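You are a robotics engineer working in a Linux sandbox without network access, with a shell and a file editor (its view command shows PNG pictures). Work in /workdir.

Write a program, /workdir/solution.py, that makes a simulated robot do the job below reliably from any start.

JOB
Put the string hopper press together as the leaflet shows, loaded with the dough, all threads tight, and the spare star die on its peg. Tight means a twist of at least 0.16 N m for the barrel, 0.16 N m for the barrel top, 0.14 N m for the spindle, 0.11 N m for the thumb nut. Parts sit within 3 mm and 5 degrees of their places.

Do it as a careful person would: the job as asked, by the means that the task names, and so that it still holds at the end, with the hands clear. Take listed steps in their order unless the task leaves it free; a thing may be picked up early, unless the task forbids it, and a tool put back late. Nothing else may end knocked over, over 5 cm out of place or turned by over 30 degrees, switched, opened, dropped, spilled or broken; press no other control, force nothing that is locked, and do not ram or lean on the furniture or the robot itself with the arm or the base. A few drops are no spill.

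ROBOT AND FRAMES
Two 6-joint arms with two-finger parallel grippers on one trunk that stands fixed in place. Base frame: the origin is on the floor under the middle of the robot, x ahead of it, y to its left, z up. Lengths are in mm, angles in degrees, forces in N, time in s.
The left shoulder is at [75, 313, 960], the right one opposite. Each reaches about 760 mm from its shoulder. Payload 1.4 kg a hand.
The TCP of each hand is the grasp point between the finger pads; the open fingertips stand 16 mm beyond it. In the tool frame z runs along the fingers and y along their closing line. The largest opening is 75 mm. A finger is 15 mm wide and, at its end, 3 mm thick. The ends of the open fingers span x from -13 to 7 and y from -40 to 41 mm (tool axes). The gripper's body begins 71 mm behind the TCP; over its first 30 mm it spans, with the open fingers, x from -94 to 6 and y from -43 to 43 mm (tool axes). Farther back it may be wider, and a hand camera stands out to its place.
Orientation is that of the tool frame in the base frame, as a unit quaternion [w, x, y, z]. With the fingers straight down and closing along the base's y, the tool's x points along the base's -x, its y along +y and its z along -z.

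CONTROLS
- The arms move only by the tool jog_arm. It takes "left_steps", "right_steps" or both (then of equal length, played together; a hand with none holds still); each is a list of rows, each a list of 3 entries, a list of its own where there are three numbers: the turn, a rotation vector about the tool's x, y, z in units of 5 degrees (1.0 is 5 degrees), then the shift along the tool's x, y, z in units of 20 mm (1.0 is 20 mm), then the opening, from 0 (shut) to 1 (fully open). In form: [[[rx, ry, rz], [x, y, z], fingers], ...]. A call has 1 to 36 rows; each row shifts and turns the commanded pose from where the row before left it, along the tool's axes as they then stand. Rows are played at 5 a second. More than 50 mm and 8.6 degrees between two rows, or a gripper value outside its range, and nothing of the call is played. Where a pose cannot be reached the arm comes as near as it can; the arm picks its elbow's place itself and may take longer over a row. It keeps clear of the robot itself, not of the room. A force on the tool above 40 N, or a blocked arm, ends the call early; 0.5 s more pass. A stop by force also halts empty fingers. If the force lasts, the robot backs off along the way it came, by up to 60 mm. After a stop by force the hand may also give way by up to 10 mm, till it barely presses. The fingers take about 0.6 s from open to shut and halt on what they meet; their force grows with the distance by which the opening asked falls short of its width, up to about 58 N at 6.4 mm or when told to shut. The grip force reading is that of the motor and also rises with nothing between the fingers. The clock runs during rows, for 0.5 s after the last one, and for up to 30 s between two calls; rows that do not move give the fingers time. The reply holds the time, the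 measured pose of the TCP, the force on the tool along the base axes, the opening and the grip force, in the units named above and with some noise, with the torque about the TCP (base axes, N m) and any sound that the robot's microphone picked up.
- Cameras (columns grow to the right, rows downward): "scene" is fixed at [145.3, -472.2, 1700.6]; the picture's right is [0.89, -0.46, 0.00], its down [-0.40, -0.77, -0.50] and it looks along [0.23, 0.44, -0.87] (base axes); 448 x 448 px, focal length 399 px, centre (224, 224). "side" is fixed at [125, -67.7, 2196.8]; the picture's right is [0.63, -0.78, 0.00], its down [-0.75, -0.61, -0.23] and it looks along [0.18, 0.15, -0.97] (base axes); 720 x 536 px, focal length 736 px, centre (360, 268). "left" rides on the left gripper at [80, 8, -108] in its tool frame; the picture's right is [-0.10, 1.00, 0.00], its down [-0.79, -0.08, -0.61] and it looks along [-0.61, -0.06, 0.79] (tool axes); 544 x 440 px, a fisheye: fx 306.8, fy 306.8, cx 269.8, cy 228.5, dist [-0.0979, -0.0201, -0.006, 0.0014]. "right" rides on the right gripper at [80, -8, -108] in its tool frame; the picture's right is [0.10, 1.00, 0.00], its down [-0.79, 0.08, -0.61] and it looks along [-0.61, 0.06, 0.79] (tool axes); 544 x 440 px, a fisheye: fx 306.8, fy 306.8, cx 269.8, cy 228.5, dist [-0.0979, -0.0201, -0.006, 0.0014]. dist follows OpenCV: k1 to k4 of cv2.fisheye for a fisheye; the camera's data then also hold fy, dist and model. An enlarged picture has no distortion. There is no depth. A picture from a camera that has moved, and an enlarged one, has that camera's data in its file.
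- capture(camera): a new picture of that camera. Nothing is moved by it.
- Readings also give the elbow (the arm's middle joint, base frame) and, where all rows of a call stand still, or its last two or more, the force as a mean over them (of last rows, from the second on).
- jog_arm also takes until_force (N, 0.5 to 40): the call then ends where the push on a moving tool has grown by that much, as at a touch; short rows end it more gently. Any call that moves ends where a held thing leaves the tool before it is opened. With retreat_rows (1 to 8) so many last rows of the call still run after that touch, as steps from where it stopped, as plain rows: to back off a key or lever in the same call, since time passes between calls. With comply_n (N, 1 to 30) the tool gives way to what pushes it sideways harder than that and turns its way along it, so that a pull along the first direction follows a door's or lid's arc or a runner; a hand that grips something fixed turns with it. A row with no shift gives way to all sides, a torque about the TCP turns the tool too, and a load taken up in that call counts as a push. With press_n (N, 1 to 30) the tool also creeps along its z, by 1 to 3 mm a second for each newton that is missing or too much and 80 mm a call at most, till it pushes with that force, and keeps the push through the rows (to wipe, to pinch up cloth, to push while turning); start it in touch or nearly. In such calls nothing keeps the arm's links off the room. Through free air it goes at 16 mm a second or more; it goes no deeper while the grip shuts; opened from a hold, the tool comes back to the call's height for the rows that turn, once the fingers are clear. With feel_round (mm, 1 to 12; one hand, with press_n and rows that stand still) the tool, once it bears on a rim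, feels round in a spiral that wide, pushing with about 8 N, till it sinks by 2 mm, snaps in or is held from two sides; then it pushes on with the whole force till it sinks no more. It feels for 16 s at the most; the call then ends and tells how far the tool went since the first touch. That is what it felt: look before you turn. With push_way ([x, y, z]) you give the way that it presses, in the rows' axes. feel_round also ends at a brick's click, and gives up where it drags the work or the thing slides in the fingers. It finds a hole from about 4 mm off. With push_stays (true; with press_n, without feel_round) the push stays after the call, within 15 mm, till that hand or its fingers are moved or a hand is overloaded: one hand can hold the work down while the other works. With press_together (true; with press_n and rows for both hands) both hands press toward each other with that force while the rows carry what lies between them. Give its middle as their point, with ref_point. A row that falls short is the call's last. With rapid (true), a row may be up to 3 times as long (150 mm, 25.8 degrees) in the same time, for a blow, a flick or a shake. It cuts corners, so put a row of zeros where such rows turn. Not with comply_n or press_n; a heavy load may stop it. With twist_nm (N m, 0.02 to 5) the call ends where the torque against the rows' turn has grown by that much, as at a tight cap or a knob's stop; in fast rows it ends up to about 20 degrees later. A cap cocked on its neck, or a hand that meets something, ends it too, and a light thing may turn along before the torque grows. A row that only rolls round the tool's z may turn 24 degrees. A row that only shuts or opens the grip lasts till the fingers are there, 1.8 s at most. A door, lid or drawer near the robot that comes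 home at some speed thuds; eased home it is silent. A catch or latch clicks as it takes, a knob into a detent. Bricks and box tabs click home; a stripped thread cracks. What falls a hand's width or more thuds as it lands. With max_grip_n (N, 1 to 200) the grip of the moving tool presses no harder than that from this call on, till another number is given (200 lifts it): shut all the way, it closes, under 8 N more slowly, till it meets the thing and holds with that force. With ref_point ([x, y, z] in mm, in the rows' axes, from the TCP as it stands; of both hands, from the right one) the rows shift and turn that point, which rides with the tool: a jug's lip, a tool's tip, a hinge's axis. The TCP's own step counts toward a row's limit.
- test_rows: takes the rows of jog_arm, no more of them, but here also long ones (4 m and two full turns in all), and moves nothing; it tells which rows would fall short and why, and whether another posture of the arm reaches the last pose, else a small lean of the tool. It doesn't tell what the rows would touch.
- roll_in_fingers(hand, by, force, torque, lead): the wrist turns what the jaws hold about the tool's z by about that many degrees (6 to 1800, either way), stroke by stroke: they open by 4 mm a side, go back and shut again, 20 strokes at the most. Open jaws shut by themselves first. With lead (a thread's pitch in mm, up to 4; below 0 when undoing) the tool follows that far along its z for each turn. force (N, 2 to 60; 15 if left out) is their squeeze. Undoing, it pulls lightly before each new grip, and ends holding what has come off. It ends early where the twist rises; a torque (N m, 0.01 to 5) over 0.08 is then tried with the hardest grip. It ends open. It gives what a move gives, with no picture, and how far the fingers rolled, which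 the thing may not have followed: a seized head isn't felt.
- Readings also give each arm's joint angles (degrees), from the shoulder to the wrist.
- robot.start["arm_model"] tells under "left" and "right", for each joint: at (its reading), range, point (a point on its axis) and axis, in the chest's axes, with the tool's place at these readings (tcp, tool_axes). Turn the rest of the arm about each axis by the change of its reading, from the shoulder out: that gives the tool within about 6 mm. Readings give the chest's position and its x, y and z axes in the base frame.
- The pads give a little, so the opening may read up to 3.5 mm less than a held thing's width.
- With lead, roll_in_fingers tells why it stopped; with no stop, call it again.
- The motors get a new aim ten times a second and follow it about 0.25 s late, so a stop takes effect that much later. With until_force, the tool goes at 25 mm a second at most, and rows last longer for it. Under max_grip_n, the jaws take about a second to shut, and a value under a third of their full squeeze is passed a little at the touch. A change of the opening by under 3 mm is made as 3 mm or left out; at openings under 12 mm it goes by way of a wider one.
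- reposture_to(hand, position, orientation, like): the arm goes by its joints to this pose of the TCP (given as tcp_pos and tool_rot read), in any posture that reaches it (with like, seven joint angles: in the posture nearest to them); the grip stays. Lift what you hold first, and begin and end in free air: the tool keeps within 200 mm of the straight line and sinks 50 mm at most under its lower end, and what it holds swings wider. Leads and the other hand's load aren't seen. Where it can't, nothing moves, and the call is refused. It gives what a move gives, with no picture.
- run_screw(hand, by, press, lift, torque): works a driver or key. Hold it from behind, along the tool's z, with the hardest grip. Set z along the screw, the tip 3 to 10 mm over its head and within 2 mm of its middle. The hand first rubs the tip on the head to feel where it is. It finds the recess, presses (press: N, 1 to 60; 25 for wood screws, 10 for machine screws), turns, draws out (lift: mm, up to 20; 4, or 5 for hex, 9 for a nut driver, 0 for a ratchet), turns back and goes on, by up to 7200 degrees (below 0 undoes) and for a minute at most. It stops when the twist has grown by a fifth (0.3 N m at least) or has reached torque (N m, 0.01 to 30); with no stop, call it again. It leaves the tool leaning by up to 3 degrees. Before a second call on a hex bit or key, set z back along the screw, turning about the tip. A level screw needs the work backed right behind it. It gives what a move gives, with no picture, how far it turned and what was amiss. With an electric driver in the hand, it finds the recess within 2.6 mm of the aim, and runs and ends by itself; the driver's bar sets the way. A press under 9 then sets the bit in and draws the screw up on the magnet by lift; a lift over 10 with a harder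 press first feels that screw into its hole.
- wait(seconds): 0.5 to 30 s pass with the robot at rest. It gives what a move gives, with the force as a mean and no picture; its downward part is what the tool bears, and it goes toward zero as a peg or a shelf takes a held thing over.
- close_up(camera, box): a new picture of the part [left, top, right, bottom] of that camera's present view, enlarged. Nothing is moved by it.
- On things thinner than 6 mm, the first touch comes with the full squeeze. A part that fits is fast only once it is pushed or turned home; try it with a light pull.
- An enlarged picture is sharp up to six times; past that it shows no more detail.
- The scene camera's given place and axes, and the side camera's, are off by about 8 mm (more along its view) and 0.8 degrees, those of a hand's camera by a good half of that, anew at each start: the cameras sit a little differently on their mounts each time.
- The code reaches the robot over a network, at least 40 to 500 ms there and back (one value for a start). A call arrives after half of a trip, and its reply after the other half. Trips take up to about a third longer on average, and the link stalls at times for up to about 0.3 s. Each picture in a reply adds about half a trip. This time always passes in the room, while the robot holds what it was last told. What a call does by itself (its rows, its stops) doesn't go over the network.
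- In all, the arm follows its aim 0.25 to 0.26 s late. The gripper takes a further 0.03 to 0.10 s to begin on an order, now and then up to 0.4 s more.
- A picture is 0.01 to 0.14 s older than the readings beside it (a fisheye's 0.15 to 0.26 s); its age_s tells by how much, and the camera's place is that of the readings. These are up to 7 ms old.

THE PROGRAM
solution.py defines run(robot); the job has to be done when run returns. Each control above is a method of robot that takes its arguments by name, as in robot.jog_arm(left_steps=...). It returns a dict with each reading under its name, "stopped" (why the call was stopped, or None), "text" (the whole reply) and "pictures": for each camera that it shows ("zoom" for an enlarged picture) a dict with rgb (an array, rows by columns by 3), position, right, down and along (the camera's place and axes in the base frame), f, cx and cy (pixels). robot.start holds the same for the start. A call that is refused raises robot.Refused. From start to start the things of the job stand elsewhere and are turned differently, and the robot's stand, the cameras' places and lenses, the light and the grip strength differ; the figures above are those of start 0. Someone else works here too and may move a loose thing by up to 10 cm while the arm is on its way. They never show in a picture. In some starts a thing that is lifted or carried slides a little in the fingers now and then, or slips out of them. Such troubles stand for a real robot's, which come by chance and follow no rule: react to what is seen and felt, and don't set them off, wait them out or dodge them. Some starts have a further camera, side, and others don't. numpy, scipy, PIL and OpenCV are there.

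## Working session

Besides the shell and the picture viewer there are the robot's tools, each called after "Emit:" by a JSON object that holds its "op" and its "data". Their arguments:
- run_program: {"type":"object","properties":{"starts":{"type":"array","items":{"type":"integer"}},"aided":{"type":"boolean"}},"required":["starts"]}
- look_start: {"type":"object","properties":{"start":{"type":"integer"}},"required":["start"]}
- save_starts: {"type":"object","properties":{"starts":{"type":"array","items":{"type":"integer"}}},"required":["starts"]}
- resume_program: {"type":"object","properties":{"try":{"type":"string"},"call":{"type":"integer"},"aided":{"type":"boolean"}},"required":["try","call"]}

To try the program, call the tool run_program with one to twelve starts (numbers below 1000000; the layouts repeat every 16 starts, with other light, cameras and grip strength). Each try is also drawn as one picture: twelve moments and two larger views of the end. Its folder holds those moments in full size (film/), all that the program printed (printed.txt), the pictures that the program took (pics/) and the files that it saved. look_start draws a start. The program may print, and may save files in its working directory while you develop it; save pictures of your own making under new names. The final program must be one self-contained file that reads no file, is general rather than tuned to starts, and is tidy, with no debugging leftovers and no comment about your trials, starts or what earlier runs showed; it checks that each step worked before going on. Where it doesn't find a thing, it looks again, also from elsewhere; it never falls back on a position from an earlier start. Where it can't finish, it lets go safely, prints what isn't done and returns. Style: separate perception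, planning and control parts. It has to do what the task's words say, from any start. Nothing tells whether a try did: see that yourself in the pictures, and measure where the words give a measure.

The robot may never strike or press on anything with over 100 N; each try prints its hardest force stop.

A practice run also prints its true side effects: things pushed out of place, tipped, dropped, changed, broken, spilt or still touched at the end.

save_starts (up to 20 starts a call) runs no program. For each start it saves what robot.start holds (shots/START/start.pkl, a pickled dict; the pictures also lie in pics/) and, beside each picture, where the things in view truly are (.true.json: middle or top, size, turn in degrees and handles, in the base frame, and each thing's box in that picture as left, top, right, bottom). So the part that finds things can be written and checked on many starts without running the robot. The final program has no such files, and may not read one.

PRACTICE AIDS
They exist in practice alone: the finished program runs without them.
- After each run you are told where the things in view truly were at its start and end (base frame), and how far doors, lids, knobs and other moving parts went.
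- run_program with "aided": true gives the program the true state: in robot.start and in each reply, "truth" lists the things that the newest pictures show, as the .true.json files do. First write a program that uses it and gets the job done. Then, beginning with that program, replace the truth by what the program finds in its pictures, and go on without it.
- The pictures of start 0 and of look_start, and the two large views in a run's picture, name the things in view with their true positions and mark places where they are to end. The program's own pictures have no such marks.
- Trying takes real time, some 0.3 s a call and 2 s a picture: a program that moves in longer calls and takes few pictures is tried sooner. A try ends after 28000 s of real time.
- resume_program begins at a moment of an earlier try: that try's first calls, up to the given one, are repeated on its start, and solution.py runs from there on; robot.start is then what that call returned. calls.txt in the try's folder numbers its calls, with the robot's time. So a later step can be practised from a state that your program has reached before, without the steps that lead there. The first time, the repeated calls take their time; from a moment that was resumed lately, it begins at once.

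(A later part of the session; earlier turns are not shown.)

```bash
cd /workdir && cat src/00_head.py src/10_geometry.py src/20_models.py
```

```text
"""Puts the string hopper press together as its leaflet shows.

Lengths are in mm, angles in degrees, forces in N. Poses are 4 x 4 matrices; a twist is a
shift followed by a rotation vector, both along the base axes.
"""

from contextlib import suppress
from copy import copy
from dataclasses import dataclass, replace
from functools import cache, cached_property
from itertools import product

import cv2
import numpy as np
from scipy.optimize import LinearConstraint, milp
from scipy.spatial import ConvexHull, QhullError
from scipy.spatial.transform import Rotation


class Trouble(Exception):
    """A step did not work out."""


# What the calculations raise if a picture or a reading makes no sense.
MISREADINGS = (ValueError, QhullError, cv2.error)


# ======================================================================
# Geometry
# ======================================================================

UP = np.array([0.0, 0.0, 1.0])


def unit(v):
    v = np.asarray(v, float)
    return v / np.maximum(np.linalg.norm(v, axis=-1, keepdims=True), 1e-12)


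def norm(v):
    return float(np.linalg.norm(v))


def wrap(angle, period=360.0):
    return (angle + period / 2) % period - period / 2


def rotation(vector):
    """Rotation matrix of a rotation vector in degrees."""
    return cv2.Rodrigues(np.radians(np.asarray(vector, float)))[0]


def rotation_vector(matrix):
    return Rotation.from_matrix(matrix[:3, :3]).as_rotvec(degrees=True)


def pose(position=(0, 0, 0), turn=(0, 0, 0)):
    """4 x 4 pose from a position and a rotation matrix or vector."""
    turn = np.asarray(turn, float)
    result = np.eye(4)
    result[:3, :3] = turn if turn.ndim == 2 else rotation(turn)
    result[:3, 3] = position
    return result


def upright(x, y, z, yaw=0.0):
    return pose((x, y, z), (0, 0, yaw))


def inverse(frame):
    return pose(-frame[:3, :3].T @ frame[:3, 3], frame[:3, :3].T)


def apply(frame, points):
    return np.asarray(points, float) @ frame[:3, :3].T + frame[:3, 3]


def shifted(frame, shift):
    return pose(frame[:3, 3] + shift, frame[:3, :3])


def turned(frame, turn, pivot):
    """The frame turned by a rotation vector (base axes) about a point."""
    matrix = rotation(turn)
    return pose(pivot + matrix @ (frame[:3, 3] - pivot), matrix @ frame[:3, :3])


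def nudged(frame, twist):
    """The frame shifted by twist[:3] and turned by twist[3:] about its origin."""
    return pose(frame[:3, 3] + twist[:3], rotation(twist[3:]) @ frame[:3, :3])


def difference(frame, reference):
    """The twist for which nudged(reference, twist) is the frame."""
    return np.r_[frame[:3, 3] - reference[:3, 3],
                 rotation_vector(frame[:3, :3] @ reference[:3, :3].T)]


def carry_twist(origin, point):
    """The matrix that turns a twist about the origin into the same motion told about the point."""
    matrix = np.eye(6)
    matrix[:3, 3:] = np.radians(np.cross(np.eye(3), point - origin)).T
    return matrix


def yaw_of(frame):
    return np.degrees(np.arctan2(frame[1, 0], frame[0, 0]))


def lean_of(frame):
    """Rotation vector that takes the vertical to the frame's z axis."""
    axis = np.cross(UP, frame[:3, 2])
    return unit(axis) * np.degrees(np.arctan2(norm(axis), frame[2, 2]))


def heading(angle):
    return np.array([np.cos(np.radians(angle)), np.sin(np.radians(angle)), 0.0])


def bearing(vector):
    return np.degrees(np.arctan2(vector[1], vector[0]))


def spaced(length, step):
    count = max(1, int(round(length / step)))
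    return (np.arange(count) + 0.5) / count


class Turned:
    """A solid of revolution; its profile (r, z) runs counter-clockwise round the material."""

    def __init__(self, profile, frame=None, plain=()):
        self.profile = np.array(profile, float)
        self.frame = np.eye(4) if frame is None else frame
        self.back = inverse(self.frame)
        self.rims = [p for i, p in enumerate(self.profile) if p[0] > 0 and i not in plain]
        self.walls = [(a, b) for a, b in zip(self.profile, np.roll(self.profile, -1, 0))
                      if a[0] + b[0] > 0]

    def edges(self, eye, step):
        """Points and tangents of the rims and of the outline as seen from the eye."""
        eye = apply(self.back, eye)
        points, tangents = [np.zeros((0, 3))], [np.zeros((0, 3))]
        for r, z in self.rims:
            angle = 2 * np.pi * spaced(2 * np.pi * r, min(step, r))
            cos, sin = np.cos(angle), np.sin(angle)
            points.append(np.c_[r * cos, r * sin, np.full_like(cos, z)])
            tangents.append(np.c_[-sin, cos, 0 * cos])
        for (r0, z0), (r1, z1) in self.walls:
            if z1 - z0 < step:
                continue
            cosine = (r0 + (r0 - r1) * (z0 - eye[2]) / (z1 - z0)) / max(norm(eye[:2]), 1e-6)
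            for side in (-1, 1) if abs(cosine) < 1 else ():
                out = heading(bearing(eye) + side * np.degrees(np.arccos(cosine)))
                a, b = out * r0 + UP * z0, out * r1 + UP * z1
                points.append(a + np.outer(spaced(norm(b - a), step), b - a))
                tangents.append(np.tile(unit(b - a), (len(points[-1]), 1)))
        return apply(self.frame, np.vstack(points)), np.vstack(tangents) @ self.frame[:3, :3].T

    def hides(self, points, eye):
        """Which of the points have this solid between them and the eye."""
        p = apply(self.back, points)
        sight = apply(self.back, eye) - p
        reach = np.linalg.norm(sight, axis=1)
        d = sight / reach[:, None]
        d[np.abs(d[:, 2]) < 1e-9, 2] = 1e-9
        hidden = np.zeros(len(p), bool)
        for (r0, z0), (r1, z1) in self.walls:
            if abs(z1 - z0) < 1e-6:
                t = (z0 - p[:, 2]) / d[:, 2]
                r = np.hypot(p[:, 0] + t * d[:, 0], p[:, 1] + t * d[:, 1])
                hidden |= (t > 0.3) & (t < reach) & (r > min(r0, r1)) & (r < max(r0, r1) - 0.01)
                continue
            slope = (r1 - r0) / (z1 - z0)
            r = r0 - 0.02 * np.sign(z1 - z0) + slope * (p[:, 2] - z0)
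            a = d[:, 0] ** 2 + d[:, 1] ** 2 - (slope * d[:, 2]) ** 2 + 1e-12
            b = p[:, 0] * d[:, 0] + p[:, 1] * d[:, 1] - r * slope * d[:, 2]
            square = b * b - a * (p[:, 0] ** 2 + p[:, 1] ** 2 - r * r)
            for sign in (-1, 1):
                t = (-b + sign * np.sqrt(np.maximum(square, 0))) / a
                z = p[:, 2] + t * d[:, 2]
                hidden |= ((square > 0) & (t > 0.3) & (t < reach)
                           & (z > min(z0, z1)) & (z < max(z0, z1)))
        return hidden

    def distance(self, points):
        """How far the points lie outside the solid (negative inside)."""
        p = apply(self.back, points)
        flat = np.c_[np.hypot(p[:, 0], p[:, 1]), p[:, 2]]
        nearest, inside = np.full(len(p), np.inf), np.zeros(len(p), bool)
        for a, b in self.walls:
            share = np.clip((flat - a) @ (b - a) / ((b - a) @ (b - a)), 0, 1)
            nearest = np.minimum(nearest, np.hypot(*(flat - a - np.outer(share, b - a)).T))
            if a[1] != b[1]:
                share = (flat[:, 1] - a[1]) / (b[1] - a[1])
                inside ^= (((flat[:, 1] >= a[1]) != (flat[:, 1] >= b[1]))
                           & (flat[:, 0] < a[0] + share * (b[0] - a[0])))
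        return np.where(inside, -nearest, nearest)

    def hulls(self):
        """Corners of convex pieces whose pictures together make up the solid's picture."""
        ring = np.array([heading(angle) for angle in range(0, 360, 15)])
        return [apply(self.frame, np.vstack([ring * r + UP * z for r, z in (a, b)]))
                for a, b in self.walls if b[1] > a[1]]


class Block:
    """The convex hull of some corners. Its edges are its outline and its sharp creases.

    seams are heights at which it goes on in another block, without an edge.
    """

    def __init__(self, corners, crease=40.0, seams=()):
        self.corners = np.array(corners, float)
        hull = ConvexHull(self.corners)
        self.planes = hull.equations
        pairs = [(f, g, np.delete(hull.simplices[f], k))
                 for f, row in enumerate(hull.neighbors) for k, g in enumerate(row) if g > f]
        pairs = [pair for pair in pairs
                 if not any((self.corners[pair[2], 2] == z).all() for z in seams)]
        self.faces = np.array([pair[:2] for pair in pairs])
        self.ends = self.corners[np.array([pair[2] for pair in pairs])]
        normals = self.planes[self.faces, :3]
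        self.sharp = (normals[:, 0] * normals[:, 1]).sum(1) < np.cos(np.radians(crease))

    def edges(self, eye, step):
        facing = (self.planes @ np.r_[eye, 1] > 0)[self.faces].sum(1)
        points, tangents = [np.zeros((0, 3))], [np.zeros((0, 3))]
        for a, b in self.ends[(facing == 1) | ((facing == 2) & self.sharp)]:
            if norm(b - a) > 0.4 * step:
                points.append(a + np.outer(spaced(norm(b - a), step), b - a))
                tangents.append(np.tile(unit(b - a), (len(points[-1]), 1)))
        return np.vstack(points), np.vstack(tangents)

    def hides(self, points, eye):
        start = points @ self.planes[:, :3].T + self.planes[:, 3] + 0.05
        rate = (eye - points) @ self.planes[:, :3].T
        t = -start / np.where(np.abs(rate) < 1e-9, 1e-9, rate)
        enter = np.where(rate < 0, t, 0).max(1)
        leave = np.where(rate >= 0, t, 1).min(1)
        return enter < leave

    def distance(self, points):
        return (points @ self.planes[:, :3].T + self.planes[:, 3]).max(1)

    def hulls(self):
        return [self.corners]


class Lines:
    """Edges that belong to no solid of their own: a closed line through some corners."""

    def __init__(self, corners):
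        self.corners = np.array(corners, float)

    def edges(self, eye, step):
        pairs = list(zip(self.corners, np.roll(self.corners, -1, 0)))
        points = [a + np.outer(spaced(norm(b - a), step), b - a) for a, b in pairs]
        tangents = [np.tile(unit(b - a), (len(p), 1)) for (a, b), p in zip(pairs, points)]
        return np.vstack(points), np.vstack(tangents)

    def hides(self, points, eye):
        return np.zeros(len(points), bool)

    def distance(self, points):
        return np.full(len(points), np.inf)

    def hulls(self):
        return []


class Group:
    """Shapes that stand together at some pose. Those of a blank group show no edges."""

    def __init__(self, shapes, frame=None, blank=False):
        self.shapes, self.blank = shapes, blank
        self.pose = np.eye(4) if frame is None else frame.copy()

    @property
    def position(self):
        return self.pose[:3, 3]

    def edges(self, eye, step):
        eye = apply(inverse(self.pose), eye)
        parts = [(np.zeros((0, 3)),) * 2]
        parts += [shape.edges(eye, step) for shape in self.shapes if not self.blank]
        points, tangents = map(np.vstack, zip(*parts))
        return apply(self.pose, points), tangents @ self.pose[:3, :3].T

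    def hides(self, points, eye):
        back = inverse(self.pose)
        points, eye = apply(back, points), apply(back, eye)
        hidden = np.zeros(len(points), bool)
        for shape in self.shapes:
            if not hidden.all():
                hidden[~hidden] = shape.hides(points[~hidden], eye)
        return hidden

    def distance(self, points):
        points = apply(inverse(self.pose), points)
        return np.min([np.full(len(points), np.inf),
                       *(shape.distance(points) for shape in self.shapes)], 0)

    def hulls(self):
        return [apply(self.pose, hull) for shape in self.shapes for hull in shape.hulls()]


def disc(radius, low, high):
    return Turned([(0, low), (radius, low), (radius, high), (0, high)])


def rod(a, b, radius):
    a, b = np.array(a, float), np.array(b, float)
    z = unit(b - a)
    x = unit(np.cross(z, [0.3, 1.0, 0.1]))
    profile = [(0, 0), (radius, 0), (radius, norm(b - a)), (0, norm(b - a))]
    return Turned(profile, pose(a, np.c_[x, np.cross(z, x), z]), plain=(1, 2))


def slab(x, y, z, length, width, radius, pieces=6):
    """Corners of a level rectangle with rounded corners."""
    corners = []
    for quarter, (sx, sy) in enumerate(((1, 1), (-1, 1), (-1, -1), (1, -1))):
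        centre = np.array([x + sx * (length / 2 - radius), y + sy * (width / 2 - radius), z])
        angles = np.linspace(0, 90, pieces + 1) if radius else [0]
        corners += [centre + radius * heading(90 * quarter + a) for a in angles]
    return corners


def box(x, y, z):
    """The block between these ranges along the three axes."""
    return Block([(a, b, c) for a in x for b in y for c in z])


# ======================================================================
# The kit and the robot. Each part has its own frame, with z up from its underside.
# ======================================================================

FULL_GAP = 75.0
PLATE = (-25.0, 183.6, 135.6, 30.0)     # middle along x, length, width, corner radius
PEG_X = -89.1                           # the stand's frame lies on the axis of its ring
RING_WIDTH, RING_TOP = 54.0, 82.0
TRAY_FLOOR = 4.0
SQUARE_MOUTH = 241.5                    # the handle's height when it meets the spindle's square


@dataclass
class Grip:
    """How the fingers hold a part."""

    width: float                # the part's width there,
    height: float               # the height of the fingertips on it,
    leeway: float = 2.0         # and how far that may be off
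    squeeze: float = 40.0
    bite: float = 9.0           # how much less than the width the fingers are asked for
    floor: float = 0.0          # the height of what lies under the fingertips

    @property
    def opening(self):
        return min(self.width + 22, FULL_GAP)

    def height_at(self, tilt):
        """The fingertips' height with the hand tilted, so that their low corners stay clear."""
        return max(self.height, self.floor + 1 + 6 * np.sin(np.radians(tilt)))


@dataclass(eq=False)
class Kind:
    """What is known of a part beforehand."""

    name: str
    shapes: list
    colours: tuple              # the colour classes that it shows
    height: float
    radius: float
    grip: Grip                  # for carrying it
    twirl: Grip = None          # for turning it down its thread
    waist: Grip = None          # for taking it when it has fallen over
    leans: tuple = ()           # the angles at which it may come to rest after a fall
    tilt: float = 10.0          # the tilt of the hand that suits it best
    weight: float = 0.0
    period: float = 0.0         # the turn after which it looks the same; 0 if it is round
    rest: float = TRAY_FLOOR    # the height over the table at which it waits
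    holder: tuple = ()          # shapes that stay behind when it is taken
    patch: tuple = ()           # the shapes that show its colour, if not all do
    pierced: bool = None        # whether the middle of its top is a hole, if that tells it apart
    seat: tuple = (0, 0, 0)     # its place in the stand's frame
    mouth: float = 0.0          # the height of its underside when it first meets the press,
    play: float = 0.8           # how far aside it may be there,
    release: float = 0.0        # and the height at which it is let go or its thread begins
    rocking: float = 3.5        # how far it may lean in its seat
    pitch: float = 0.0
    tight: float = 0.0          # the twist in N m that it needs


def stand_shapes():
    x, length, width, corner = PLATE
    levels = ((2.0, 1.4), (3.4, 0.0), (10.3, 0.0), (11.7, 1.4))
    plate = [c for z, cut in levels
             for c in slab(x, 0, z, length - 2 * cut, width - 2 * cut, corner - cut)]
    shapes = [
        Block(plate, crease=60),
        Turned([(20.4, 61), (36.03, 61), (36.03, 70), (27.02, 70), (27.02, 81.15), (26.4, 82),
                (24.8, 82), (24.1, 81.3), (24.1, 79), (20.4, 79), (20.4, 70)], plain=(5, 7)),
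        Turned([(0, 11.7), (13, 11.7), (13, 19.8), (2.7, 19.8), (2.7, 27.8), (1.45, 29.9),
                (0, 29.9)], pose((PEG_X, 0, 0)))]
    for out in map(heading, (0, 120, 240)):
        shapes += [rod(out * 55.85 + UP * 18, out * 54.4 + UP * 38, 4.2),
                   rod(out * 52.6 + UP * 46, out * 38.7 + UP * 60, 4.2),
                   Turned([(0, 11.7), (7.9, 11.7), (5.95, 16.7), (0, 16.7)], pose(out * 56.1))]
    return shapes


def handle_shapes():
    shapes = [box((-11, 11), (-10.8, 10.8), (0, 7.7)), Lines(slab(0, 0, 7.7, 9.9, 9.9, 0))]
    rounding = [(3.9 * (1 - np.sin(a)), 3.9 * (1 - np.cos(a))) for a in np.radians((0, 30, 60, 90))]
    for side in (-1, 1):
        wood = [c for rise, cut in rounding for z in (rise, 15 - rise)
                for c in slab(41 * side, 0, z, 42 - 2 * cut, 17.8 - 2 * cut, 3.9 - cut, 3)]
        shapes += [Block(wood, crease=89), box((11 * side, 20 * side), (-7, 7), (1.2, 6.7))]
    return shapes


STAND = Kind(
    "stand", stand_shapes(), ("red", "brass"), RING_TOP, 130, Grip(RING_WIDTH, 76.5, squeeze=50),
    period=360, rest=0)
STAR_DIE = Kind(
    "star die", [disc(23.5, 0, 3)], ("pale",), 3, 23.5, Grip(47, -2.5, 1.5, 20, floor=-10),
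    leans=(22,), weight=0.3, rest=14, pierced=True, seat=(PEG_X, 0, 19.8), mouth=29.9, release=21)
BRASS_DIE = Kind(
    "brass die", [disc(23.5, 0.45, 2.55)], ("brass",), 3, 23.5, Grip(47, -1.3, 1, 20, floor=-10),
    leans=(22,), tilt=0, weight=0.3, rest=14, seat=(0, 0, 79), mouth=82, release=82, rocking=1.8)
BARREL = Kind(
    "barrel",
    [Turned([(27.5, 0), (30.55, 0), (30.55, 15.1), (26.5, 18.4), (26.5, 80.8), (25.2, 82),
             (22.45, 82), (22.45, 12), (27.5, 12)], plain=(5,))],
    ("brass",), 82, 31, Grip(53.2, 52, 4), Grip(53.2, 52, 4), waist=Grip(53.2, 46), leans=(93.5,),
    weight=3.3, seat=(0, 0, 70), mouth=82, release=76, pitch=2, tight=0.16)
DOUGH = Kind(
    "dough",
    [Turned([(0, 0), (18.7, 0), (20.7, 2), (20.7, 51), (18.7, 54), (0, 54)], plain=(1, 3))],
    ("pale",), 54, 20.7, Grip(41.4, 41, 3.5, squeeze=1.8, bite=41.4),
    waist=Grip(41.4, 27, squeeze=1.8, bite=41.4), leans=(90,),
    weight=0.8, pierced=False, seat=(0, 0, 82), mouth=152, release=125)
PISTON = Kind(
    "piston",
    [Turned([(0, 0), (20.1, 0), (21.5, 1.4), (21.5, 8), (8, 8), (8, 24), (0, 24)], plain=(1,))],
    ("pale",), 24, 21.5, Grip(16, 13, 2.5, 30, floor=8), waist=Grip(43, 4.7), leans=(130,),
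    weight=0.5, pierced=False, seat=(0, 0, 136), mouth=152, release=138)
TOP = Kind(
    "barrel top",
    [Turned([(27, 0), (30, 0), (30, 20), (26, 24), (11, 24), (11, 36), (6.5, 36), (5.3, 34.8),
             (5.3, 10), (27, 10)], plain=(7, 8, 9))],
    ("brass",), 36, 30, Grip(22, 27, 1.5, 45, floor=24.5), Grip(60, 7, 2.5),
    waist=Grip(60, 10), leans=(90, 141, 180),
    weight=1.8, seat=(0, 0, 142), mouth=152, release=148, pitch=2, tight=0.16)
SPINDLE = Kind(
    "spindle",
    [Turned([(0, 0), (3.7, 0), (4.95, 1.3), (4.95, 60), (11.95, 60), (11.95, 72), (2.92, 72),
             (2.92, 89), (2, 90.3), (0, 90.3)], plain=(1, 3, 6, 7)),
     Block([*slab(0, 0, 72, 8.56, 8.56, 0.6, 1), *slab(0, 0, 78.9, 8.56, 8.56, 0.6, 1),
            *slab(0, 0, 79.5, 7.36, 7.36, 0)], crease=30)],
    ("pale",), 90, 12, Grip(24, 60), Grip(24, 60, squeeze=55), waist=Grip(24, 66), leans=(83,),
    weight=0.8, period=90, holder=(Turned([(6.2, 0), (11, 0), (11, 22), (6.2, 22)]),),
    patch=(Turned([(0, 60), (12, 60), (12, 72), (4, 72), (3, 90), (0, 90)]),),
    seat=(0, 0, 162), mouth=178, play=1.4, release=174, pitch=3, tight=0.14)
HANDLE = Kind(
    "cross handle", handle_shapes(), ("wood", "pale"), 15, 63, Grip(21.6, 2, 1.2),
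    weight=0.6, period=180, seat=(0, 0, 234), mouth=252.3, release=235.5)
NUT = Kind(
    "thumb nut", [Turned([(0, 0), (11, 0), (11, 20), (6, 24), (0, 24)])],
    ("brass",), 24, 11, Grip(22, 14, 1.5, 45), Grip(22, 13, 1.5, 60),
    waist=Grip(22, 10), leans=(90,),
    weight=0.5, seat=(0, 0, 242), mouth=252.3, release=248, pitch=1, tight=0.11)
PARTS = (STAR_DIE, BRASS_DIE, BARREL, DOUGH, PISTON, TOP, SPINDLE, HANDLE, NUT)


def has_fallen(frame):
    return frame[2, 2] < 0.7


def footing(kind, frame):
    """The point under a part's middle at the height of its lowest corner."""
    corners = np.vstack(Group(kind.shapes, frame).hulls())
    return np.r_[(corners.min(0) + corners.max(0))[:2] / 2, corners[:, 2].min()]


@cache
def held_shapes(kind, gap):
    """A part's shapes between fingers that close along its y. The dough gives in the grip."""
    if kind is not DOUGH:
        return kind.shapes
    squash = np.clip(gap / kind.grip.width, 0.7, 1)
    ring = np.array([heading(angle) for angle in np.arange(0, 360, 7.5)]) * (1, squash, 0)
    corners = np.vstack([ring * r + UP * z for r, z in kind.shapes[0].profile if r])
    return [Block(corners, crease=30)]


FINGERTIP = np.array([0.6, 0.0, 16.0])      # the middle between the fingers' ends, in tool axes
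FINGER_FRONT = 6.55
# Cuts through a finger: z, back edge inside and outside, thickness in front and at the back.
FINGER_CUTS = ((16.0, -5.3, -5.3, 2.96, 2.96), (-10.65, -28.1, -28.1, 7.14, 7.04),
               (-32.0, -42.7, -48.7, 15.6, 14.65), (-50.0, -96.0, -96.0, 23.0, 18.0),
               (-60.0, -96.0, -96.0, 23.0, 18.0))
# Balls (x, y, z, radius) round the gripper's body, its camera and the wrist.
HAND_BALLS = np.array([(x, y, -80, 22) for x in (-80, -45, -10) for y in (-42, -14, 14, 42)]
                      + [(88, y, -120, 26) for y in (-12, 12)] + [(45, 0, -135, 28)]
                      + [(-44, 0, z, 48) for z in (-130, -170, -210, -240)], float)
TRUNK = box((-80, 160), (-390, 390), (0, 900))      # with the shelf that the arms stand on


def finger_cut(index, gap, side):
    z, inner_back, outer_back, front, back = FINGER_CUTS[index]
    y = gap / 2 + 0.0246 * (FINGERTIP[2] - z)
    return np.array([(FINGER_FRONT, side * y, z), (inner_back, side * y, z),
                     (outer_back, side * (y + back), z), (FINGER_FRONT, side * (y + front), z)])


def hand_shapes(gap):
    """The gripper as its camera sees it; only the fingers' ends are modelled closely."""
    seams = [cut[0] for cut in FINGER_CUTS[1:]]
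    pieces = [[Block(np.vstack([finger_cut(i + end, gap, side) for end in (0, 1)]), 170, seams)
               for side in (-1, 1)] for i in range(len(FINGER_CUTS) - 1)]
    body = box((-100, 12), (-66, 66), (-200, -56))
    return [*pieces[0], *pieces[1], Group([*pieces[2], *pieces[3], body], blank=True)]


@cache
def hand_balls(gap):
    """Balls (x, y, z, radius) that cover the hand's surface, in tool axes."""
    points = []
    for side in (-1, 1):
        for i, rows in enumerate((6, 3, 3)):
            for share in np.arange(rows + (i == 2)) / rows:
                cut = (1 - share) * finger_cut(i, gap, side) + share * finger_cut(i + 1, gap, side)
                for a, b in (cut[:2], cut[2:]):
                    points += list(np.linspace(a, b, 2 + int(norm(a - b) / 9)))
    return np.vstack([np.c_[points, np.zeros(len(points))], HAND_BALLS])
```

```bash
cd /workdir && cat src/25_chain.py src/30_fit.py src/32_search.py src/34_reckon.py
```

```text
class Chain:
    """One arm's joints, as its readings tell them."""

    def __init__(self, model, chest):
        self.used = [i for i, (low, high) in enumerate(model["range"]) if high > low]
        self.zero = np.array(model["at"], float)[self.used]
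        self.low, self.high = np.array(model["range"], float)[self.used].T
        self.points = apply(chest, model["point"])[self.used]
        self.axes = unit(np.array(model["axis"], float)[self.used]) @ chest[:3, :3].T
        axes = Rotation.from_matrix(np.array(model["tool_axes"], float).T).as_matrix()
        self.tool = chest @ pose(model["tcp"], axes)

    def forward(self, joints):
        """The tool's pose, its twist for a degree of each joint, and the joints' places."""
        turn, shift, points, axes = np.eye(3), np.zeros(3), [], []
        for point, axis, change in zip(self.points, self.axes, joints - self.zero):
            points.append(turn @ point + shift)
            axes.append(turn @ axis)
            turn = turn @ rotation(axis * change)
            shift = points[-1] - turn @ point
        tool, points, axes = pose(shift, turn) @ self.tool, np.array(points), np.array(axes)
        rates = np.c_[np.radians(np.cross(axes, tool[:3, 3] - points)), axes].T
        return tool, rates, points


def solve_joints(forward, target, joints, low=-np.inf, high=np.inf):
    """Joint angles within the limits that bring the tool to the target, or None."""
    weights, last = np.array([1, 1, 1, 4, 4, 4.0]), np.inf
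    for _ in range(30):
        tool, rates = forward(joints)[:2]
        miss, rates = difference(target, tool) * weights, rates * weights[:, None]
        if norm(miss) < 0.03:
            return joints
        if abs(last - norm(miss)) < 0.003 * norm(miss):
            break
        change = np.linalg.solve(rates.T @ rates + 0.02 * np.eye(6), rates.T @ miss)
        change *= min(1.0, 30 / max(np.abs(change).max(), 1e-9))
        joints, last = np.clip(joints + change, low, high), norm(miss)
    return None


# ======================================================================
# Perception: pictures, and fitting models to their edges
# ======================================================================

PIXEL_MIDDLE = 0.5
FIELD_ANGLE = 1.25      # radians off a camera's axis up to which its lens model is trusted
EDGE_CONTRAST = 12.0
FAINTEST_EDGE = 0.2
EDGE_NOISE = 1.2        # pixels


def camera_pose(picture):
    axes = np.array([picture["right"], picture["down"], picture["along"]], float).T
    return pose(picture["position"], Rotation.from_matrix(axes).as_matrix())


def pick_pixels(image, pixels):
    """The image's channels at pixels of any array shape, interpolated."""
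    flat = np.asarray(pixels, np.float32).reshape(-1, 2)
    padded = np.resize(flat, (len(flat) // 512 + 1, 512, 2))
    values = cv2.remap(image, padded, None, cv2.INTER_LINEAR, borderMode=cv2.BORDER_REPLICATE)
    values = values.reshape(len(padded) * 512, -1)
    return values[:len(flat)].reshape(*pixels.shape[:-1], values.shape[1])


def ramp(values, low, high):
    return np.clip((values - low) / (high - low), 0, 1)


class View:
    """A picture, with the pose of its camera and the things known to stand before it."""

    def __init__(self, picture, frame=None):
        self.rgb = picture["rgb"]
        self.height, self.width = self.rgb.shape[:2]
        self.f = float(picture["f"])
        self.centre = np.array([picture["cx"], picture["cy"]], float) - PIXEL_MIDDLE
        self.dist = np.array(picture["dist"], float) if "dist" in picture else None
        self.pose = camera_pose(picture) if frame is None else frame
        self.screens = []
        self.smoothed, self.classes = {}, {}

    @property
    def eye(self):
        return self.pose[:3, 3]

    def bend(self, angle):
        k1, k2, k3, k4 = self.dist
        square = angle * angle
        return angle * (1 + square * (k1 + square * (k2 + square * (k3 + square * k4))))

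    def project(self, points):
        """Pixels of points in the base frame; far outside the picture for those not in sight."""
        local = apply(inverse(self.pose), np.atleast_2d(points))
        radial = np.maximum(np.hypot(local[:, 0], local[:, 1]), 1e-9)
        angle = np.arctan2(radial, local[:, 2])
        limited = np.minimum(angle, FIELD_ANGLE)
        spread = np.tan(limited) if self.dist is None else self.bend(limited)
        spread = np.where(angle > FIELD_ANGLE, 20.0, spread)
        return self.centre + local[:, :2] * (self.f * spread / radial)[:, None]

    def rays(self, pixels):
        flat = (np.atleast_2d(pixels) - self.centre) / self.f
        if self.dist is not None:
            radial = np.maximum(np.linalg.norm(flat, axis=1), 1e-9)
            angles = np.linspace(0, FIELD_ANGLE, 200)
            flat = flat * (np.tan(np.interp(radial, self.bend(angles), angles)) / radial)[:, None]
        return unit(np.c_[flat, np.ones(len(flat))]) @ self.pose[:3, :3].T

    def on_level(self, pixels, z):
        """Where the sight lines through these pixels meet the height z."""
        rays = self.rays(pixels)
        return self.eye + rays * ((z - self.eye[2]) / np.minimum(rays[:, 2], -1e-6))[:, None]

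    def inside(self, pixels, margin=2):
        return ((pixels >= margin) & (pixels <= (self.width - 1 - margin,
                                                 self.height - 1 - margin))).all(-1)

    def shows(self, points):
        return self.inside(self.project(points)) & ~Group(self.screens).hides(points, self.eye)

    def scale(self, point):
        """Pixels for a millimetre at this point."""
        return self.f / norm(point - self.eye)

    def sample(self, pixels, blur=0.8):
        """Colours at these pixels, with the dark tones stretched."""
        if blur not in self.smoothed:
            tones = 100 * np.log(self.rgb.astype(np.float32) + 60)
            self.smoothed[blur] = cv2.GaussianBlur(tones, (0, 0), blur)
        return pick_pixels(self.smoothed[blur], pixels)

    def colour(self, *names):
        """How much each pixel belongs to one of these colour classes, from 0 to 1."""
        if not self.classes:
            rgb = cv2.GaussianBlur(self.rgb.astype(np.float32), (0, 0), 0.8) + 4
            hue, saturation, value = cv2.split(cv2.cvtColor(rgb, cv2.COLOR_RGB2HSV))
            hue = wrap(hue)
            green = ramp(rgb[..., 1] / np.maximum(rgb[..., 0], rgb[..., 2]), 1.04, 1.10)
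            self.classes = {
                "green": green * ramp(value, 35, 55),
                "red": ramp(abs(hue - 3), 15, 9) * ramp(saturation, 0.32, 0.45),
                "wood": ramp(abs(hue - 22), 15, 10) * ramp(saturation, 0.3, 0.4),
                "brass": ramp(abs(hue - 43), 22, 15) * ramp(saturation, 0.36, 0.5),
                "pale": ramp(saturation, 0.34, 0.24) * ramp(value, 100, 135) * (1 - green)}
        return np.max([self.classes[name] for name in names], 0).astype(np.float32)

    def stencil(self, *names):
        """The same view, with these colour classes white and all else black."""
        view = copy(self)
        view.rgb, view.smoothed = np.dstack([200 * self.colour(*names)] * 3), {}
        return view

    @cached_property
    def blind(self):
        """The pixels in which the hand or what it holds is in the way."""
        size = (self.width // 6, self.height // 6)
        pixels = (np.stack(np.meshgrid(*map(np.arange, size)), -1).reshape(-1, 2) + 0.5) * 6
        hidden = Group(self.screens).hides(self.eye + 400 * self.rays(pixels), self.eye)
        mask = cv2.dilate(hidden.reshape(size[::-1]).astype(np.float32), np.ones((2, 2)))
        return cv2.resize(mask, (self.width, self.height))

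    def silhouette(self, body):
        mask = np.zeros((self.height, self.width), np.uint8)
        for hull in body.hulls():
            corners = np.round(16 * self.project(hull)).astype(np.int32)
            cv2.fillConvexPoly(mask, cv2.convexHull(corners), 1, cv2.LINE_8, 4)
        return mask


class Outline:
    """The edges of one body that one view should show."""

    def __init__(self, view, body, obstacles=(), spacing=5.0):
        self.view, self.body = view, body
        step = max(spacing / view.scale(body.position), 0.5)
        points, tangents = body.edges(view.eye, step)
        seen = view.inside(view.project(points), 4)
        seen[seen] = ~Group([body, *obstacles]).hides(points[seen], view.eye)
        self.points = apply(inverse(body.pose), points[seen])
        self.tangents = tangents[seen] @ body.pose[:3, :3]

    def __len__(self):
        return len(self.points)

    def place(self):
        """The edge points in the base frame, their pixels, and the edges' normals there."""
        points = apply(self.body.pose, self.points)
        pixels = self.view.project(points)
        ahead = self.view.project(points + 0.1 * self.tangents @ self.body.pose[:3, :3].T)
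        along = unit(ahead - pixels)
        return points, pixels, np.c_[-along[:, 1], along[:, 0]]

    def contrast(self, pixels, normals, blur):
        """How strongly the picture changes across the edges at these pixels, from 0 to 1."""
        along = normals[..., ::-1] * (1, -1) * 1.5 * blur
        change = sum(self.view.sample(pixels + 0.7 * blur * normals + k * along, blur)
                     - self.view.sample(pixels - 0.7 * blur * normals + k * along, blur)
                     for k in (-1, 1))
        strength = np.linalg.norm(change, axis=-1) / 2
        return strength / (strength + EDGE_CONTRAST) * self.view.inside(pixels)

    def offsets(self, reach):
        """For each point, the way along its normal to the likeliest edge, and its worth."""
        _, pixels, normals = self.place()
        blur = 0.8 if reach < 5 else 1.4 if reach < 10 else 2.4
        count = np.ceil(reach / blur * 1.6)
        steps = np.arange(-count, count + 1) * blur / 1.6
        strength = self.contrast(pixels[:, None] + steps[:, None] * normals[:, None],
                                 normals[:, None], blur)
        before, middle, after = strength[:, :-2], strength[:, 1:-1], strength[:, 2:]
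        peak = (middle >= before) & (middle > after) & (middle > FAINTEST_EDGE)
        way = steps[1:-1] + (blur / 3.2) * (before - after) / np.minimum(
            before - 2 * middle + after, -1e-6)
        merit = np.where(peak, middle * np.exp(-2.0 * (steps[1:-1] / reach) ** 2), 0)
        rows, best = np.arange(len(pixels)), merit.argmax(1)
        return way[rows, best] * peak[rows, best], (middle * peak)[rows, best]

    def support(self, reach=2.0):
        """The share of the edge points that have an edge of the picture close by."""
        if len(self) < 8:
            return 0.0
        way, worth = self.offsets(max(reach, 2.0) + 1)
        return float(np.mean((worth > 0) & (np.abs(way) < reach)))

    def best_shift(self, reach):
        """The shift in the picture, up to reach pixels, that suits the edges best."""
        _, pixels, normals = self.place()
        every = slice(None, None, max(1, len(pixels) // 150))
        shift = np.zeros(2)
        while reach > 2:
            blur = 0.8 if reach < 12 else 1.4 if reach < 24 else 2.4 if reach < 100 else 4.0
            count = np.ceil(reach / blur / 1.5)
            line = np.arange(-count, count + 1) * blur * 1.5
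            grid = shift + np.stack(np.meshgrid(line, line), -1).reshape(-1, 2)
            scores = self.contrast(pixels[every] + grid[:, None], normals[None, every], blur)
            shift = grid[scores.mean(1).argmax()]
            reach = 0 if blur == 0.8 else 2.5 * blur
        return shift


@dataclass
class Fit:
    """Where a body was seen, how surely, and the share of its edges that bear it out."""

    pose: np.ndarray
    covariance: np.ndarray
    support: float


def fit_edges(view, expected, spread, obstacles=(), slide=0.0, reach=8.0, start=None):
    """Moves a body from its expected pose, or from start, till it lies on the picture's edges.

    spread is the expected pose's covariance, or its six standard deviations. The body is first
    slid across the picture by up to slide mm; then edges are sought up to reach pixels away.
    """
    covariance = np.asarray(spread, float)
    covariance = covariance if covariance.ndim == 2 else np.diag(covariance ** 2)
    prior = np.linalg.inv(covariance)
    body = Group(expected.shapes, expected.pose if start is None else start)
    obstacles = [*view.screens, *obstacles]
    outline = Outline(view, body, obstacles)
    if slide and len(outline) >= 8:
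        middle = outline.place()[0].mean(0)
        shift = outline.best_shift(min(slide * view.scale(middle), 160))
        ray = view.rays(view.project(middle) + shift)[0]
        body.pose = shifted(body.pose, view.eye + ray * norm(middle - view.eye) - middle)
    reaches = [r for r in (20, 14, 10, 7, 5, 3, 2, 2) if r <= reach]
    for stage, radius in enumerate(reaches):
        if stage == len(reaches) - 2 or (stage == 0 and slide) or radius == 10:
            outline = Outline(view, body, obstacles)
        if len(outline) < 8:
            return Fit(expected.pose, covariance, 0.0)
        _, pixels, normals = outline.place()
        way, worth = outline.offsets(radius)
        found = pixels + way[:, None] * normals
        for _ in range(3):
            points = apply(body.pose, outline.points)
            pixels = view.project(points)
            gradient = np.stack([((view.project(points + 0.05 * axis) - pixels) * normals).sum(1)
                                 for axis in np.eye(3)], 1) / 0.05
            rates = np.c_[gradient, np.radians(np.cross(points - body.position, gradient))]
            miss = ((found - pixels) * normals).sum(1)
            weight = worth / (1 + (3 * miss / radius) ** 2) ** 2 / max(EDGE_NOISE, radius / 2) ** 2
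            matrix = prior + rates.T @ (rates * weight[:, None])
            vector = prior @ difference(expected.pose, body.pose) + rates.T @ (miss * weight)
            body.pose = nudged(body.pose, np.linalg.solve(matrix, vector))
    return Fit(body.pose, np.linalg.inv(matrix), outline.support())


def fit_in_depth(view, expected, spread, obstacles, slide, enough):
    """Like fit_edges, but from nearer and farther starts too, till the support is enough."""
    sight, best = unit(expected.position - view.eye), None
    for share in (0, -0.5, 0.5, -1, 1):
        start = shifted(expected.pose, share * slide * sight)
        seen = fit_edges(view, expected, spread, obstacles, slide, 20, start)
        best = seen if best is None or seen.support > best.support else best
        if best.support > enough:
            break
    return best


# ======================================================================
# Perception: searching a picture for a part
# ======================================================================

WORK_AREA = ((120.0, 800.0), (-560.0, 640.0))       # what the arms can reach of the table
CLOSE = 2.0     # pixels for a millimetre, from which a part's edges alone tell what it is
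SURE = 0.5      # the score over which a sighting needs no other to bear it out


def in_work_area(point):
    return all(low < value < high for value, (low, high) in zip(point, WORK_AREA))


def waiting(kind, frame):
    """The part as it waits to be taken."""
    holder = () if has_fallen(frame) else kind.holder
    return Group([*kind.shapes, Group(holder, blank=True)], frame)


def match_colour(view, kind, body, reach=0):
    """Slides the part's silhouette by up to reach pixels to where its colour fills it and ends.

    Returns a score of at most 1, and the shift.
    """
    patch = () if has_fallen(body.pose) else kind.patch
    shape = view.silhouette(Group(patch or kind.shapes, body.pose))
    left, top, width, height = cv2.boundingRect(shape)
    rim = max(2, int(0.12 * np.sqrt(shape.sum())))
    if not 12 < shape.sum() < 0.5 * shape.size:
        return 0.0, np.zeros(2)
    pad = rim + reach

    def window(image, margin):
        image = cv2.copyMakeBorder(image, pad, pad, pad, pad, cv2.BORDER_CONSTANT, value=0)
        return image[top + pad - margin:top + pad + height + margin,
                     left + pad - margin:left + pad + width + margin].astype(np.float32)

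    inner = window(shape, rim)
    brush = cv2.getStructuringElement(cv2.MORPH_ELLIPSE, (2 * rim + 1, 2 * rim + 1))
    outer = cv2.dilate(inner, brush) - inner
    seen = window(1 - view.blind, pad)
    colour = window(view.colour(*kind.colours), pad) * seen
    filled, spilt = (cv2.matchTemplate(colour, mask, cv2.TM_CCORR) / np.maximum(
        cv2.matchTemplate(seen, mask, cv2.TM_CCORR), 0.75 * mask.sum()) for mask in (inner, outer))
    _, score, _, place = cv2.minMaxLoc(filled - spilt)
    return score, np.array(place, float) - reach


def colour_candidates(view, kind, table, lean=0):
    """Poses at which patches of the part's colour could be the part, the likeliest first."""
    mask = (view.colour(kind.colours[0]) * (1 - view.blind) > 0.5).astype(np.uint8)
    mask = cv2.morphologyEx(mask, cv2.MORPH_CLOSE, np.ones((3, 3)))
    _, _, stats, middles = cv2.connectedComponentsWithStats(mask)
    lying, found = pose(turn=(0, lean, 0)), []
    share = 0.2 if kind.name == STAND.name else 0.5 if lean else 0.7
    core = apply(lying, UP * kind.height * share)       # where the patch's middle lies on it
    level = table + core[2] + (TRAY_FLOOR - footing(kind, lying)[2] if lean else kind.rest)
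    period = 360 if lean % 180 else kind.period
    for (_, _, width, height, area), middle in zip(stats[1:], middles[1:]):
        spot = view.on_level(middle, level)[0]
        size = view.scale(spot) * kind.radius
        largest = 3 * size + 60 * view.scale(spot)
        if not in_work_area(spot) or not 0.1 * size < np.sqrt(area) < largest:
            continue
        tried = []
        for yaw in np.arange(0, period, 12) if period > 90 else [0]:
            place = spot
            for reach in (int(max(width / 2, height / 2, size)), 3, 0):
                frame = upright(*place, yaw) @ shifted(lying, -core)
                if reach:
                    score, shift = match_colour(view, kind, Group([], frame), reach)
                    place = view.on_level(view.project(place) + shift, level)[0]
                if score < 0.2:
                    break
            tried.append((score, frame))
        found += sorted(tried, key=lambda item: -item[0])[:3]
    return [frame for score, frame in sorted(found, key=lambda item: -item[0]) if score > 0.25]


def rate_sighting(view, kind, frame):
    """How well edges and colour bear out that the part is at this pose, from 0 to 1."""
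    body = waiting(kind, frame)
    colour = match_colour(view, kind, body, 1)[0]
    if view.scale(body.position) > CLOSE:
        return Outline(view, body, view.screens).support() * ramp(colour, 0, 0.5)
    score = Outline(view, body, view.screens).support(1.2) * colour
    if kind.pierced is not None and not has_fallen(frame):
        middle, beside = (view.sample(view.project(apply(frame, points))).mean(1) for points in (
            [UP * kind.height], [UP * kind.height + 0.6 * kind.grip.width / 2 * heading(angle)
                                 for angle in range(0, 360, 45)]))
        dark = ramp(np.median(beside) - middle[0], 10, 30)
        score *= 0.5 + 0.5 * (dark if kind.pierced else 1 - dark)
    return max(score, 0)


def search(view, kind, table, upset=False):
    """Poses at which a loose part may be, each after its score. If upset, it may lie anyhow."""
    found, rocking = [], 8 if upset else 0.5
    for lean in (0, *kind.leans) if upset else (0,):
        spread = (15, 15, 5, rocking, rocking, 10 if lean or kind.period > 90 else 0.01)
        frames = colour_candidates(view, kind, table, lean)[:4]
        if lean % 180:      # its colour hardly tells which way round a lying part is
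            frames += [turned(frame, UP * 180, footing(kind, frame)) for frame in frames[:2]]
        for frame in frames:
            reach = 20 if view.scale(frame[:3, 3]) > CLOSE else 5
            frame = fit_edges(view, waiting(kind, frame), spread, reach=reach).pose
            found.append((rate_sighting(view, kind, frame) * (0.92 if lean else 1), frame))
    return found


def search_stand(view, kind, table):
    """The score and the pose of the likeliest stand, with the camera's pose known only roughly.

    Its plate is first laid on the outline of the red patch, and then tried both ways round.
    """
    spread, patch, best = (25, 25, 22, 3.5, 3.5, 10), view.stencil(*kind.colours), (0.0, None)
    half_turn = turned(np.eye(4), UP * 180, np.array([PLATE[0], 0, 0]))
    for frame in colour_candidates(view, kind, table)[:6]:
        plate = Group([kind.shapes[0], Group(kind.shapes[1:], blank=True)], frame)
        for flip in (np.eye(4), half_turn):
            plate.pose = frame = frame @ flip
            for _ in range(2):
                frame = fit_edges(patch, plate, spread, reach=20, start=frame).pose
            seen = fit_edges(view, waiting(kind, plate.pose), spread, reach=10, start=frame).pose
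            best = max(best, (rate_sighting(view, kind, seen), seen), key=lambda item: item[0])
            if best[0] > 0.65:
                return best
    return best


@dataclass(eq=False)
class Sighting:
    """A place where a part seems to be."""

    kind: Kind
    pose: np.ndarray
    score: float = 1.0

    @property
    def middle(self):
        return apply(self.pose, UP * self.kind.height / 2)

    def repeats(self, other):
        return self.kind is other.kind and norm(self.middle - other.middle) < 20

    def covers(self, point):
        return waiting(self.kind, self.pose).distance([point])[0] < 5

    def excludes(self, other):
        """Whether the two cannot both be right."""
        room = max(25, 0.75 * (min(self.kind.radius, 31) + min(other.kind.radius, 31)))
        return (self.kind is other.kind or norm((self.middle - other.middle)[:2]) < room
                or self.covers(other.middle) or other.covers(self.middle))


def best_reading(sightings):
    """The sightings that go together and are the surest as a whole."""
    if not sightings:
        return []
    one = np.eye(len(sightings))
    rivals = [one[i] + one[j] for i, a in enumerate(sightings) for j, b in enumerate(sightings[:i])
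              if a.excludes(b)]
    chosen = milp([-sighting.score ** 3 for sighting in sightings], integrality=1,
                  constraints=LinearConstraint([*one, *rivals], ub=1)).x
    return [sighting for sighting, share in zip(sightings, chosen) if share > 0.5]


# ======================================================================
# Perception: where the hands and the stand truly are
# ======================================================================

SIDES = ("left", "right")
USUAL_TABLE = 720.0
# An arm's errors, six of each: of its joints' zeros, of its foot, of its tool, the joints'
# play, their sag under load, and a slack that holds only near the present posture.
ZEROS, FOOT, TOOL, PLAY, SAG, SLACK = (slice(i, i + 6) for i in range(0, 36, 6))
SLACK_SPREAD = np.array([0.8, 0.8, 0.8, 0.2, 0.2, 0.2])
ERROR_SPREAD = np.r_[[3.0] * 6, 8, 8, 8, 1, 1, 1, 0.7, 0.7, 0.7, 0.4, 0.4, 0.4,
                     [0.08] * 6, [0.1] * 6, SLACK_SPREAD]
STAND_SPREAD = np.array([50, 50, 25, 0.03, 0.03, 20])
USUAL_PLAY = np.array([-0.15, 0, 0, 0, -0.08, -0.08])
STAND_SLOT = slice(72, 78)


class Reckoner:
    """A Kalman filter that learns each arm's errors and the stand's pose from looks at it."""

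    def __init__(self, chains):
        self.chains = chains
        self.slots = {side: slice(36 * i, 36 * i + 36) for i, side in enumerate(SIDES)}
        self.errors = np.zeros(72)
        for slot in self.slots.values():
            self.errors[slot][PLAY] = USUAL_PLAY
        self.stand = upright(0, 0, USUAL_TABLE)
        self.covariance = np.diag(np.r_[ERROR_SPREAD, ERROR_SPREAD, STAND_SPREAD] ** 2)

    @property
    def table(self):
        return self.stand[2, 3]

    def forward(self, side, joints, play):
        """Like Chain.forward, for the true tool; also how its pose hangs on the errors."""
        chain, errors = self.chains[side], self.errors[self.slots[side]]
        lever = chain.forward(joints)[1][2]
        tool, rates, places = chain.forward(
            joints + errors[ZEROS] + errors[PLAY] * play + errors[SAG] * lever)
        tool = shifted(turned(tool, errors[FOOT][3:], places[0]), errors[FOOT][:3])
        axes = np.kron(np.eye(2), tool[:3, :3])
        tool = nudged(tool, axes @ errors[TOOL] + errors[SLACK])
        return tool, rates, places, np.hstack([rates, carry_twist(places[0], tool[:3, 3]), axes,
                                               rates * play, rates * lever, np.eye(6)])

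    def note_motion(self, side, degrees):
        """An arm has moved by so many degrees, which wears off what was known of its slack."""
        kept = np.exp(-degrees / 15)
        slack = np.arange(78)[self.slots[side]][SLACK]
        self.errors[slack] *= kept
        self.covariance[slack] *= kept
        self.covariance[:, slack] *= kept
        self.covariance[slack, slack] += (1 - kept ** 2) * SLACK_SPREAD ** 2

    def doubt_stand(self, shift, turn):
        """The stand may have slid by about this much."""
        self.covariance[STAND_SLOT, STAND_SLOT] += np.diag([shift, shift, 0, 0, 0, turn]) ** 2

    def put_stand(self, frame):
        self.stand = upright(*frame[:2, 3], self.table, yaw_of(frame))
        self.doubt_stand(30, 10)

    def sight_model(self, side, joints, play):
        """How the stand's apparent pose hangs on all errors, and that pose's covariance."""
        tool, _, _, rates = self.forward(side, joints, play)
        matrix = np.zeros((6, 78))
        matrix[:, self.slots[side]] = -carry_twist(tool[:3, 3], self.stand[:3, 3]) @ rates
        matrix[:, STAND_SLOT] = np.eye(6)
        return matrix, matrix @ self.covariance @ matrix.T

    def allow_for(self, side, joints, play, frame):
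        """If the arm's errors cannot explain where the stand is seen, it must have moved."""
        miss = difference(frame, self.stand)
        if miss @ np.linalg.solve(self.sight_model(side, joints, play)[1], miss) > 25:
            self.doubt_stand(2 + norm(miss[:2]), 0.5 + abs(miss[5]))

    def take_in(self, side, joints, play, seen):
        """Learns from a fit of the stand that was made with sight_model's covariance."""
        self.allow_for(side, joints, play, seen.pose)
        miss = difference(seen.pose, self.stand)
        matrix, spread = self.sight_model(side, joints, play)
        gain = self.covariance @ matrix.T @ np.linalg.inv(spread)
        change = gain @ miss
        self.errors += change[:72]
        self.stand = nudged(self.stand, change[STAND_SLOT])
        self.covariance -= gain @ (spread - seen.covariance) @ gain.T
        self.covariance = (self.covariance + self.covariance.T) / 2
```

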